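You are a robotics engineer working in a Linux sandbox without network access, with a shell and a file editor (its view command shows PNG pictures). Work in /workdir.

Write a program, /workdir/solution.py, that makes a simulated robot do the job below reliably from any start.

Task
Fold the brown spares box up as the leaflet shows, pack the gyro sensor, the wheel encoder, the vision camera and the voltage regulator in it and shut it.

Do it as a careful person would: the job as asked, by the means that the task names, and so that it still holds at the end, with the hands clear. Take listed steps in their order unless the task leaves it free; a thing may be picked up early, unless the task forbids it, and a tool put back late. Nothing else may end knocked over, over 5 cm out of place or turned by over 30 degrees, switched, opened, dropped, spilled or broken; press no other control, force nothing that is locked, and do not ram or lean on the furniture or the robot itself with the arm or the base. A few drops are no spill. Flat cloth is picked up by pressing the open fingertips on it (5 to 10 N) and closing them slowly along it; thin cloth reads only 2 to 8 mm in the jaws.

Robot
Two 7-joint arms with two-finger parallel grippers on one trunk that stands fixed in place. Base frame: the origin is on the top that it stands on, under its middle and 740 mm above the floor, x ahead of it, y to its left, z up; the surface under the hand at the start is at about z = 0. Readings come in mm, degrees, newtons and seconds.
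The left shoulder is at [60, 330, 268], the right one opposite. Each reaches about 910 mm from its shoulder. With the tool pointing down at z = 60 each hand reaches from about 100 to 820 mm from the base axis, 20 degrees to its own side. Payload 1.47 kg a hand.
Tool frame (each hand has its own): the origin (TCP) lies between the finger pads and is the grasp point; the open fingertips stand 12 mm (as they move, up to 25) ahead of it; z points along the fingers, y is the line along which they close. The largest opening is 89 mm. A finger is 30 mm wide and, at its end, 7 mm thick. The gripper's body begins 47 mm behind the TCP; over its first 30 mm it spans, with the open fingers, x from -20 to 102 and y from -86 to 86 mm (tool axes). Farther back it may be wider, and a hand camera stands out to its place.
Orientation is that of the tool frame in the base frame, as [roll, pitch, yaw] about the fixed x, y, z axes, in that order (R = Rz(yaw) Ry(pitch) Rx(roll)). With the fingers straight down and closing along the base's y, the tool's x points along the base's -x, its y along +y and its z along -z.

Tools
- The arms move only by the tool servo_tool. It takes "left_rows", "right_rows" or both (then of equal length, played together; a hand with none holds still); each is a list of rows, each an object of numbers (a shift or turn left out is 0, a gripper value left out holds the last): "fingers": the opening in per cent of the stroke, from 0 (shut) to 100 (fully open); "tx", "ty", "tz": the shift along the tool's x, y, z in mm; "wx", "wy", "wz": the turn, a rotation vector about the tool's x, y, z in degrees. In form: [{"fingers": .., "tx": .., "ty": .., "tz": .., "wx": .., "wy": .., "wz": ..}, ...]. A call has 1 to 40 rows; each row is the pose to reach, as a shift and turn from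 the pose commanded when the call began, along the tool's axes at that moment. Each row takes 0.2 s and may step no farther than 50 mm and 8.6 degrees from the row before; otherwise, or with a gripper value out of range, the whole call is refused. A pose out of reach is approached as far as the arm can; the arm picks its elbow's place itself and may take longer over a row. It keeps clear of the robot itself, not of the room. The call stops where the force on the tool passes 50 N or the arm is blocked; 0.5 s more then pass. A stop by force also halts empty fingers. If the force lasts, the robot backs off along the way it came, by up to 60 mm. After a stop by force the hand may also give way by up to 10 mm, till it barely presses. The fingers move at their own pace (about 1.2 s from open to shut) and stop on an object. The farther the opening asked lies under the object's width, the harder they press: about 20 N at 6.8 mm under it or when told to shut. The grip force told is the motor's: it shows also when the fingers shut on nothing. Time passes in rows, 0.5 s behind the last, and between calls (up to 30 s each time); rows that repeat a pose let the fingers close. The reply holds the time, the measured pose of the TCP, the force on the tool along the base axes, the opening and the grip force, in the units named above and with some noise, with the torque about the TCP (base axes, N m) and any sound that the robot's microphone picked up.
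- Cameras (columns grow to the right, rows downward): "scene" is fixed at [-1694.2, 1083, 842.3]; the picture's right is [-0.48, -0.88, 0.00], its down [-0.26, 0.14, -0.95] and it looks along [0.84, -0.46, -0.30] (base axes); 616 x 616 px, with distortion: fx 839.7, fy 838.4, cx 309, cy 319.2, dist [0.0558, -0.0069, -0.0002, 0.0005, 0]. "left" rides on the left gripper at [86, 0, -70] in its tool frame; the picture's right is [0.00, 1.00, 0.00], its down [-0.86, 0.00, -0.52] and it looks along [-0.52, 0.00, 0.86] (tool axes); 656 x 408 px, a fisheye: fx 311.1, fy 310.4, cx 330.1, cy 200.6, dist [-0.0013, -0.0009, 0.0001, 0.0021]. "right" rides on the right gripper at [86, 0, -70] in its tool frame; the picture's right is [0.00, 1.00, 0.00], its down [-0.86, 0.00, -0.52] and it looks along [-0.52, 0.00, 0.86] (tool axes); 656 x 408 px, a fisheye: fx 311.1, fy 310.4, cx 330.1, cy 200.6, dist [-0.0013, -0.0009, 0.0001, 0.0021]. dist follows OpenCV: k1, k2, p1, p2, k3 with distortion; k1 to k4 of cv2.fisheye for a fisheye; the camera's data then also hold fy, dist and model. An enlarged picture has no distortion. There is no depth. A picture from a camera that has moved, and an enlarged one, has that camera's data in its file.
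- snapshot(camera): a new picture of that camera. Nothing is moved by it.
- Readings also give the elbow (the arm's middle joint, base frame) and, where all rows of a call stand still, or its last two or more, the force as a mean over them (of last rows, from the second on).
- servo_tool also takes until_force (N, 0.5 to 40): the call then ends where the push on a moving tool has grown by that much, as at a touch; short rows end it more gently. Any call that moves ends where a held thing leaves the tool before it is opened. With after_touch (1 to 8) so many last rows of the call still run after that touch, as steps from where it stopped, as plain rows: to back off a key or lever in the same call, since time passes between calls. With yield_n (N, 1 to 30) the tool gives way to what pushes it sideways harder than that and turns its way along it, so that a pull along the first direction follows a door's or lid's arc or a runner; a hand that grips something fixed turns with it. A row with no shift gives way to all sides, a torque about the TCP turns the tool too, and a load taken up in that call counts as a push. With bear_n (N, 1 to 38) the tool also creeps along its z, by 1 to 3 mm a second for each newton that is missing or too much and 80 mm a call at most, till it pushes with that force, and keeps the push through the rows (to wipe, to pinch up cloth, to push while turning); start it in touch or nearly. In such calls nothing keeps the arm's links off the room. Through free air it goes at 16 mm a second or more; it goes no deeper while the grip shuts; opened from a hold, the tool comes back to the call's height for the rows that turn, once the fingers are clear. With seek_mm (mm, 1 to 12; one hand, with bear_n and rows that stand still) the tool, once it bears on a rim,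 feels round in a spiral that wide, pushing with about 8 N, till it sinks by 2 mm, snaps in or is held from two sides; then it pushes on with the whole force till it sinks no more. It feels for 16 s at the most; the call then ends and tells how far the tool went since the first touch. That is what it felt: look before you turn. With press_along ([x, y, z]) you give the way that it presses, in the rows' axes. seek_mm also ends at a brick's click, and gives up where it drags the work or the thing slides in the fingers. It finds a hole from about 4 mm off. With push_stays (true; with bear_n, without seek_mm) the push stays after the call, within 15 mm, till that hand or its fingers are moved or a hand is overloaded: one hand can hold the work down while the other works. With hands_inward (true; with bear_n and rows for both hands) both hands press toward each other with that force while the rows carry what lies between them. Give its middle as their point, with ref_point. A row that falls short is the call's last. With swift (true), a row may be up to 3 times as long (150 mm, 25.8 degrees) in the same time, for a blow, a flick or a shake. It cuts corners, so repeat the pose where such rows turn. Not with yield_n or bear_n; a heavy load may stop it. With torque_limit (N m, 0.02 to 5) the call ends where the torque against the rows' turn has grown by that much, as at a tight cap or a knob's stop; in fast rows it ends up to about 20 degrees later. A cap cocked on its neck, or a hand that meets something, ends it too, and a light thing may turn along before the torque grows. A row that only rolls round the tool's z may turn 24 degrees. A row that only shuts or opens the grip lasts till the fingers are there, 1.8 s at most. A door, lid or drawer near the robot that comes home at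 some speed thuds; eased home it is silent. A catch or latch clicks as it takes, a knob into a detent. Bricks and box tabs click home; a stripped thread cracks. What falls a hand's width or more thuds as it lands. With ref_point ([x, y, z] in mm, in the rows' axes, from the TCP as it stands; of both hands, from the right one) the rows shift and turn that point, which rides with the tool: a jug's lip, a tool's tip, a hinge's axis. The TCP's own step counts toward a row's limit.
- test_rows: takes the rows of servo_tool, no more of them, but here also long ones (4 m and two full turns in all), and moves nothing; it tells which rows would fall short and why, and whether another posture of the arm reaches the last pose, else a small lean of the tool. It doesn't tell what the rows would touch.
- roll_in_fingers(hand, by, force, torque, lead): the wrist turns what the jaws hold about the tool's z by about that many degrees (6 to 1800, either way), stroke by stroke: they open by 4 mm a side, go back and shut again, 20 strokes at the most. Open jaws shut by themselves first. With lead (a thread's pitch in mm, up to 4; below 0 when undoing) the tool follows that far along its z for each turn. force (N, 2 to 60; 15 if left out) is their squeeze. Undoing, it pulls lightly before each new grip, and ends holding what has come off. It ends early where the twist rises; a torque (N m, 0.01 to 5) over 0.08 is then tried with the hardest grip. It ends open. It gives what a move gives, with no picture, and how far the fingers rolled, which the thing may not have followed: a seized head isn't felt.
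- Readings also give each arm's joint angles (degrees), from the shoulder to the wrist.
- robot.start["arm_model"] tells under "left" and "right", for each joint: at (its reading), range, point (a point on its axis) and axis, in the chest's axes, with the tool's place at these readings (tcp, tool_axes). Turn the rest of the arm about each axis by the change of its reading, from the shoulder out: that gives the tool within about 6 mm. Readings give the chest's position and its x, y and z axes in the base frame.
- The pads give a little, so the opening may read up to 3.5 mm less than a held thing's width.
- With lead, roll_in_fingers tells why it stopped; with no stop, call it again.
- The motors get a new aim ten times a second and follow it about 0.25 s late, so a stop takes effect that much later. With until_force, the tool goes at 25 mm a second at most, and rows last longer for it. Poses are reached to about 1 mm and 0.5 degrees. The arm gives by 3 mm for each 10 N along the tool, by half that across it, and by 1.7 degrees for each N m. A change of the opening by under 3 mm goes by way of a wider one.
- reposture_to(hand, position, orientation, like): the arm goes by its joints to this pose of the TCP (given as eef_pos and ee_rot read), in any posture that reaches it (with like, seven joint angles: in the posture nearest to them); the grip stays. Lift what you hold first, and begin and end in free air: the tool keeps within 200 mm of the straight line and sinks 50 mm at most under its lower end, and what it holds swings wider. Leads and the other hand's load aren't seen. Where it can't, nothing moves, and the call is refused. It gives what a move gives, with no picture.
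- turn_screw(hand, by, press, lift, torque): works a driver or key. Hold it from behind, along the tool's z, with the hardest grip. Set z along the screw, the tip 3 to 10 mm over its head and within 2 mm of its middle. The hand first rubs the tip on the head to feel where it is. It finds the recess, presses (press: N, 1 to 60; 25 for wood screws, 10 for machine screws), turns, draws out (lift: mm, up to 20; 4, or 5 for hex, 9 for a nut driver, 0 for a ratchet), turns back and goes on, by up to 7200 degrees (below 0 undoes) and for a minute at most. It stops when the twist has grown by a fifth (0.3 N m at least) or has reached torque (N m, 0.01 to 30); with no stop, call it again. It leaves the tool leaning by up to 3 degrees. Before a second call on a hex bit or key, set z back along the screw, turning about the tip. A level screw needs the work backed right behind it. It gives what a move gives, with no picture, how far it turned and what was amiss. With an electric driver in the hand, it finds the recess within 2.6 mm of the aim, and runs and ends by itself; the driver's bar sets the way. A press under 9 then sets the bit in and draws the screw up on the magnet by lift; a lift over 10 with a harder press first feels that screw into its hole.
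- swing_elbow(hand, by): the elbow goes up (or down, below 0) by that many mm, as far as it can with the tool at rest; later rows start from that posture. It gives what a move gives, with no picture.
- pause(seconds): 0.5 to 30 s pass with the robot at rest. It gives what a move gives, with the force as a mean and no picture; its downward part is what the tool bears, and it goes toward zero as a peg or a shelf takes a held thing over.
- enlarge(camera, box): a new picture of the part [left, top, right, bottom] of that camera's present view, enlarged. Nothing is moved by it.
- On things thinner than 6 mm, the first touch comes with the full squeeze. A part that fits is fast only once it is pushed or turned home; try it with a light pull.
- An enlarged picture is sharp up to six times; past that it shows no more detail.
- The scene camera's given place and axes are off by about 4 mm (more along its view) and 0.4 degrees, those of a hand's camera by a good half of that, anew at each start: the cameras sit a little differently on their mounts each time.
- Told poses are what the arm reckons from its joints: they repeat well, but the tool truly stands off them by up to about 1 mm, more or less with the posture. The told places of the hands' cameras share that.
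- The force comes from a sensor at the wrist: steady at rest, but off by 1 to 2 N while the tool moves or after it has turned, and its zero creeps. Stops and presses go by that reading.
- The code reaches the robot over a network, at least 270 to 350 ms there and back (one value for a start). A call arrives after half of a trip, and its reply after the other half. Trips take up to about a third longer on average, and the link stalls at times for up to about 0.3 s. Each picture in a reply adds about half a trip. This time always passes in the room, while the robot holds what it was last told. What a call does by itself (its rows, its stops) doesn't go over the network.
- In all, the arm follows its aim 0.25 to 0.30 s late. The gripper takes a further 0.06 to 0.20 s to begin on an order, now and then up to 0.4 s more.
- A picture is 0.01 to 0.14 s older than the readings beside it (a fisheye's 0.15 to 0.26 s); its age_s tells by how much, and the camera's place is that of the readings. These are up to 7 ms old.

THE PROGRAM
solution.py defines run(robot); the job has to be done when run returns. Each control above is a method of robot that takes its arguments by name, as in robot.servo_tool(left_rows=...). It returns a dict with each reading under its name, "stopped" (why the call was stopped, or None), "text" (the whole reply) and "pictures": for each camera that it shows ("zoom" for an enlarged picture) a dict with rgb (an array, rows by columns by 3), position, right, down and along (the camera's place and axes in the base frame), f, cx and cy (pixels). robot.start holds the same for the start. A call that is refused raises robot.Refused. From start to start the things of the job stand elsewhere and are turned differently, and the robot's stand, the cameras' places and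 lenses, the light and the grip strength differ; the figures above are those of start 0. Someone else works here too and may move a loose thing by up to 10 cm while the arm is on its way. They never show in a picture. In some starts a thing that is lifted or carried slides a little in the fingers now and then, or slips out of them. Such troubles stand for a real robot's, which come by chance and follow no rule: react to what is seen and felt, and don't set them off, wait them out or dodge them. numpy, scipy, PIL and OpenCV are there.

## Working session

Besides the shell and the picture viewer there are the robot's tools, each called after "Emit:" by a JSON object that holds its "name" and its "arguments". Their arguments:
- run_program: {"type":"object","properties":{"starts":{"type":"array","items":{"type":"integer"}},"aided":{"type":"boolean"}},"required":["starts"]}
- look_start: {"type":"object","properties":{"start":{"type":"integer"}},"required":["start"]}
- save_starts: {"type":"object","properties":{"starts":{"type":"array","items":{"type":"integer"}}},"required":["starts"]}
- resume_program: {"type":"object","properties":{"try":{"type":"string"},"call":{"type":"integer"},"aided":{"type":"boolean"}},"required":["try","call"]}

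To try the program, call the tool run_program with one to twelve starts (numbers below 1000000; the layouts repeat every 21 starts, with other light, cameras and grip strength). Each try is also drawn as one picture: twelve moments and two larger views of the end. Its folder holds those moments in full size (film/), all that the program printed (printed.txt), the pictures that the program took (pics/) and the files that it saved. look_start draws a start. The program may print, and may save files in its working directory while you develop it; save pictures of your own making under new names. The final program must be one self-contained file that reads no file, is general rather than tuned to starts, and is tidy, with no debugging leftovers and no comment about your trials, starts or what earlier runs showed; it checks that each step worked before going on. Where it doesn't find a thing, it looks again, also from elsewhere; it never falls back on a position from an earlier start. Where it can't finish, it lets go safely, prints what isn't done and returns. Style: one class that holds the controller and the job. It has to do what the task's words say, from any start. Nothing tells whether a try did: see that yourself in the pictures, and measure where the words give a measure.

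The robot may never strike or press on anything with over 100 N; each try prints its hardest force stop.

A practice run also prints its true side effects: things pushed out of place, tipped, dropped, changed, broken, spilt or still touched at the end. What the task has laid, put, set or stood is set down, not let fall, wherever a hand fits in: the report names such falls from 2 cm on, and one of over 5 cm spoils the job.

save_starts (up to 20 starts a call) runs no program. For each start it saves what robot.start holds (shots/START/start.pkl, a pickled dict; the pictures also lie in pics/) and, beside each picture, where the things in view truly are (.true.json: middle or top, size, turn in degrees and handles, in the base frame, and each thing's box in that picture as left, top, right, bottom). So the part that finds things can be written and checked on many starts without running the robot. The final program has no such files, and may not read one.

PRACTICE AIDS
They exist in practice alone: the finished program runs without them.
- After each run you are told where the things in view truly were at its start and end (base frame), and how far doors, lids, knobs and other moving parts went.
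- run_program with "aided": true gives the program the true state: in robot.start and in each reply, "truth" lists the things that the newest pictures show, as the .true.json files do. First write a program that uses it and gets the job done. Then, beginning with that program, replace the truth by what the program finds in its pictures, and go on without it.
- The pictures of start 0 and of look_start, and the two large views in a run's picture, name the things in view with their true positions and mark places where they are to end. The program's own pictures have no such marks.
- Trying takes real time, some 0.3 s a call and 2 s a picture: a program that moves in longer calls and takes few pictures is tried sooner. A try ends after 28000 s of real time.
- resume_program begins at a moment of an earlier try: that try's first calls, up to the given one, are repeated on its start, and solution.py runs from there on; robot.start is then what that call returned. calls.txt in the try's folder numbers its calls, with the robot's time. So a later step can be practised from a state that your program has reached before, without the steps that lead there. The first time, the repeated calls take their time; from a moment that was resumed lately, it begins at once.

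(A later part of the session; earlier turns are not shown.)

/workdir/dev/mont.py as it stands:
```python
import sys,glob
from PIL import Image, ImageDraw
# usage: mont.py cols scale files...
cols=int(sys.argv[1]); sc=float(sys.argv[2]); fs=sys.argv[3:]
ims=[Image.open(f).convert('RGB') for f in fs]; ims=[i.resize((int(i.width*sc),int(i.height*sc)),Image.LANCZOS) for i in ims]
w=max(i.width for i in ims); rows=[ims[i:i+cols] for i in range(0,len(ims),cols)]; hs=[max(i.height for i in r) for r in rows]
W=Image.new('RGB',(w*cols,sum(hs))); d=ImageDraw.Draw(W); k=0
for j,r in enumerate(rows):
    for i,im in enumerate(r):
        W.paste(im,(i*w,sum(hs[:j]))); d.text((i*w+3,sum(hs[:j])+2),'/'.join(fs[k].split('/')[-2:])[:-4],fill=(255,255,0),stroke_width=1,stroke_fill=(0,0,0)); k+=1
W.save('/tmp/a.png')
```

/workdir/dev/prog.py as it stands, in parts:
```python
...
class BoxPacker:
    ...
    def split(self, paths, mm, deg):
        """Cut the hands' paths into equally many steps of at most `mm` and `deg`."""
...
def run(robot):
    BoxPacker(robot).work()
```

```bash
cd /workdir; for r in runs/087_*; do echo -n "${r#runs/087_start}: $(grep -c test_rows $r/calls.txt); "; done; echo; python3 dev/mont.py 3 0.55 $(for s in 4203 15126 27308 38441 567890 876543; do ls runs/087_start$s/pics/*.png | tail -4 | head -1; done); cmp solution.py dev/prog.py && echo same; grep -n -i -E "open\(|pickle|truth|debug|trial|start [0-9]|print\(" solution.py; grep -c "^class " solution.py; grep -n "^def " solution.py
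```

```text
123457: 5; 15126: 6; 27308: 5; 345678: 4; 38441: 4; 4203: 4; 52501: 5; 567890: 5; 66013: 4; 78965: 5; 876543: 5; 91234: 5; 
same
413:            trial = prior.copy()
414:            trial[free] += shift * spread[free]
415:            frames, mounts = self.fold_model(trial[3:count]), dict(zip(self.mounts, trial[count:].reshape(2, 6)))
418:                points = self.to_base(np.einsum('nij,nj->ni', frames[panel], flat), trial[:3])
443:        trials = []
450:                trials.append((score.max(), self.lid_side, *grid[score.argmax(), :2], yaw))
451:        _, self.lid_side, *box = max(trials)
1223:                print(f'Could not {name}: {trouble}.')
1226:                print('Not done: ' + '; '.join(name for name, _ in steps[index:]) + '.')
1228:        print('The box is folded, packed and shut.')
1
1231:def run(robot):
```

View /tmp/a.png

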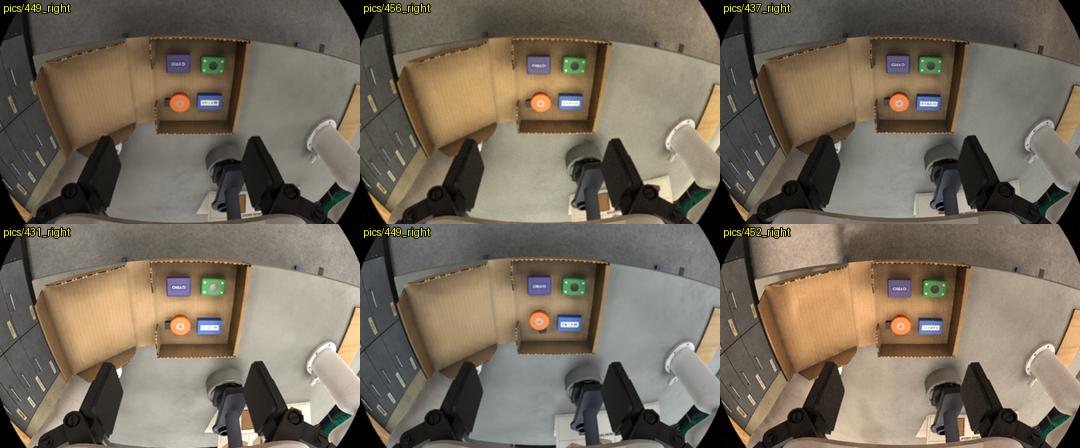

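```bash
cd /workdir; python3 - <<'E'
import glob
for r in sorted(glob.glob('runs/08[567]_*')):
    L=[l.split() for l in open(r+'/calls.txt') if l[0].isdigit()]
    seq=''.join({'servo_tool':'m','snapshot':'S','test_rows':'|','reposture_to':'r','swing_elbow':'e'}.get(l[3],'?') for l in L)
    if seq.count('|')>4:
        parts=seq[seq.index('|'):].split('|')[1:]
        import re
        print(r[14:], ' | '.join(re.sub('m+',lambda m:str(len(m[0])),p[:26]) for p in parts))
E
ls runs/087_start15126/pics/*.png | tail -24 | xargs -n1 basename | tr '\n' ' '
```

```text
213 2S5S6S1S1S2S1 | 3S5S6r1S1 | 2S5S6S1 | 2S3 | 2S5S6S1S8
215 2S5S6S1 | 2S5S6S1 | 2S7S | 2S5S6S1 | 2S5S6S1S8
218 2S5S6S1 | 3S5S6S1 | 2S3 | 2S5S6r1S1S1S2S1 | 2S5S6S1S8
123457 2S5S6S1 | 2S5S6S1 | 2S5S6S1 | 2S7S | 2S5S6S1S8
15126 2S8S | 2S5S6S1 | 3S5S6S1 | 2S8S | 2S5S6S1S1S2S2S | 2S5S6S1S8
27308 2S5S6S1 | 3S5S6r1S1 | 2S3 | 2S5S6S1S1S2S2S | 2S5S6S1S8
52501 2S5S | 2S5S6S1 | 2S5S6S1 | 2S5S5S1 | 2S5S6S1S8
567890 2S5S6S1 | 3S7S1S2S1 | 2S5S6S1 | 2S5S6S1r1S1S2S1 | 2S5S6S1S8
78965 2S5S6S1 | 2S5S6S1 | 2S7S | 2S5S6S1 | 2S5S6S1S8
876543 2S5S6S1 | 3S5S6r1S1 | 2S5S6S1S1S2S2S | 2S8S | 2S5S6S1S8
91234 2S5S6S1 | 2S5S6S1 | 2S5S6S1 | 2S7S | 2S5S6S1S8
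340_right.png 346_right.png 355_right.png 359_right.png 365_right.png 373_right.png 379_right.png 385_right.png 393_right.png 398_right.png 407_right.png 412_right.png 418_right.png 425_right.png 427_right.png 429_right.png 432_right.png 435_right.png 443_right.png 449_right.png 456_right.png 458_right.png 483_left.png 488_left.png 
```

```bash
cd /workdir; python3 - <<'E'
import glob,re,subprocess
fs=[]
for r in sorted(glob.glob('runs/087_*')):
    L=[l.split() for l in open(r+'/calls.txt') if l[0].isdigit()]
    seq=''.join({'servo_tool':'m','snapshot':'S','test_rows':'|','reposture_to':'r','swing_elbow':'e'}.get(l[3],'?') for l in L)
    pics=[p for p in sorted(glob.glob(r+'/pics/*.png')) if not p.split('/')[-1].startswith('000')]
    assert len(pics)==seq.count('S'),(len(pics),seq.count('S'))
    for m in re.finditer(r'\|m+S(m{7,8}S|m{5}S(?=\|))',seq):
        k=seq[:m.start()].count('S'); fs+=pics[k:k+2]
        k2=seq[:seq.index('|',m.end())].count('S'); fs.append(pics[k2]); print(r,fs[-3:][0][-14:])
subprocess.run(['python3','dev/mont.py','6','0.36']+fs)
E
```

```text
runs/087_start123457 s/385_left.png
runs/087_start15126 /346_right.png
runs/087_start15126 /398_right.png
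runs/087_start52501 s/339_left.png
runs/087_start567890 /364_right.png
runs/087_start78965 s/378_left.png
runs/087_start876543 /425_right.png
runs/087_start91234 s/398_left.png
```

View /tmp/a.png

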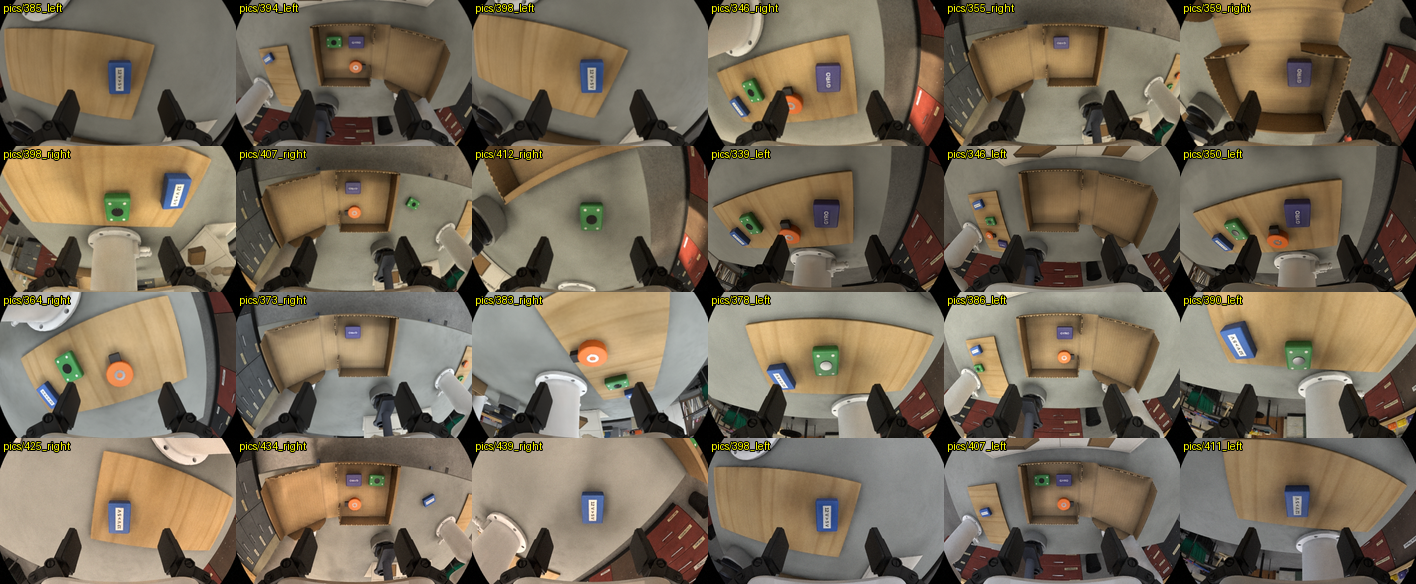

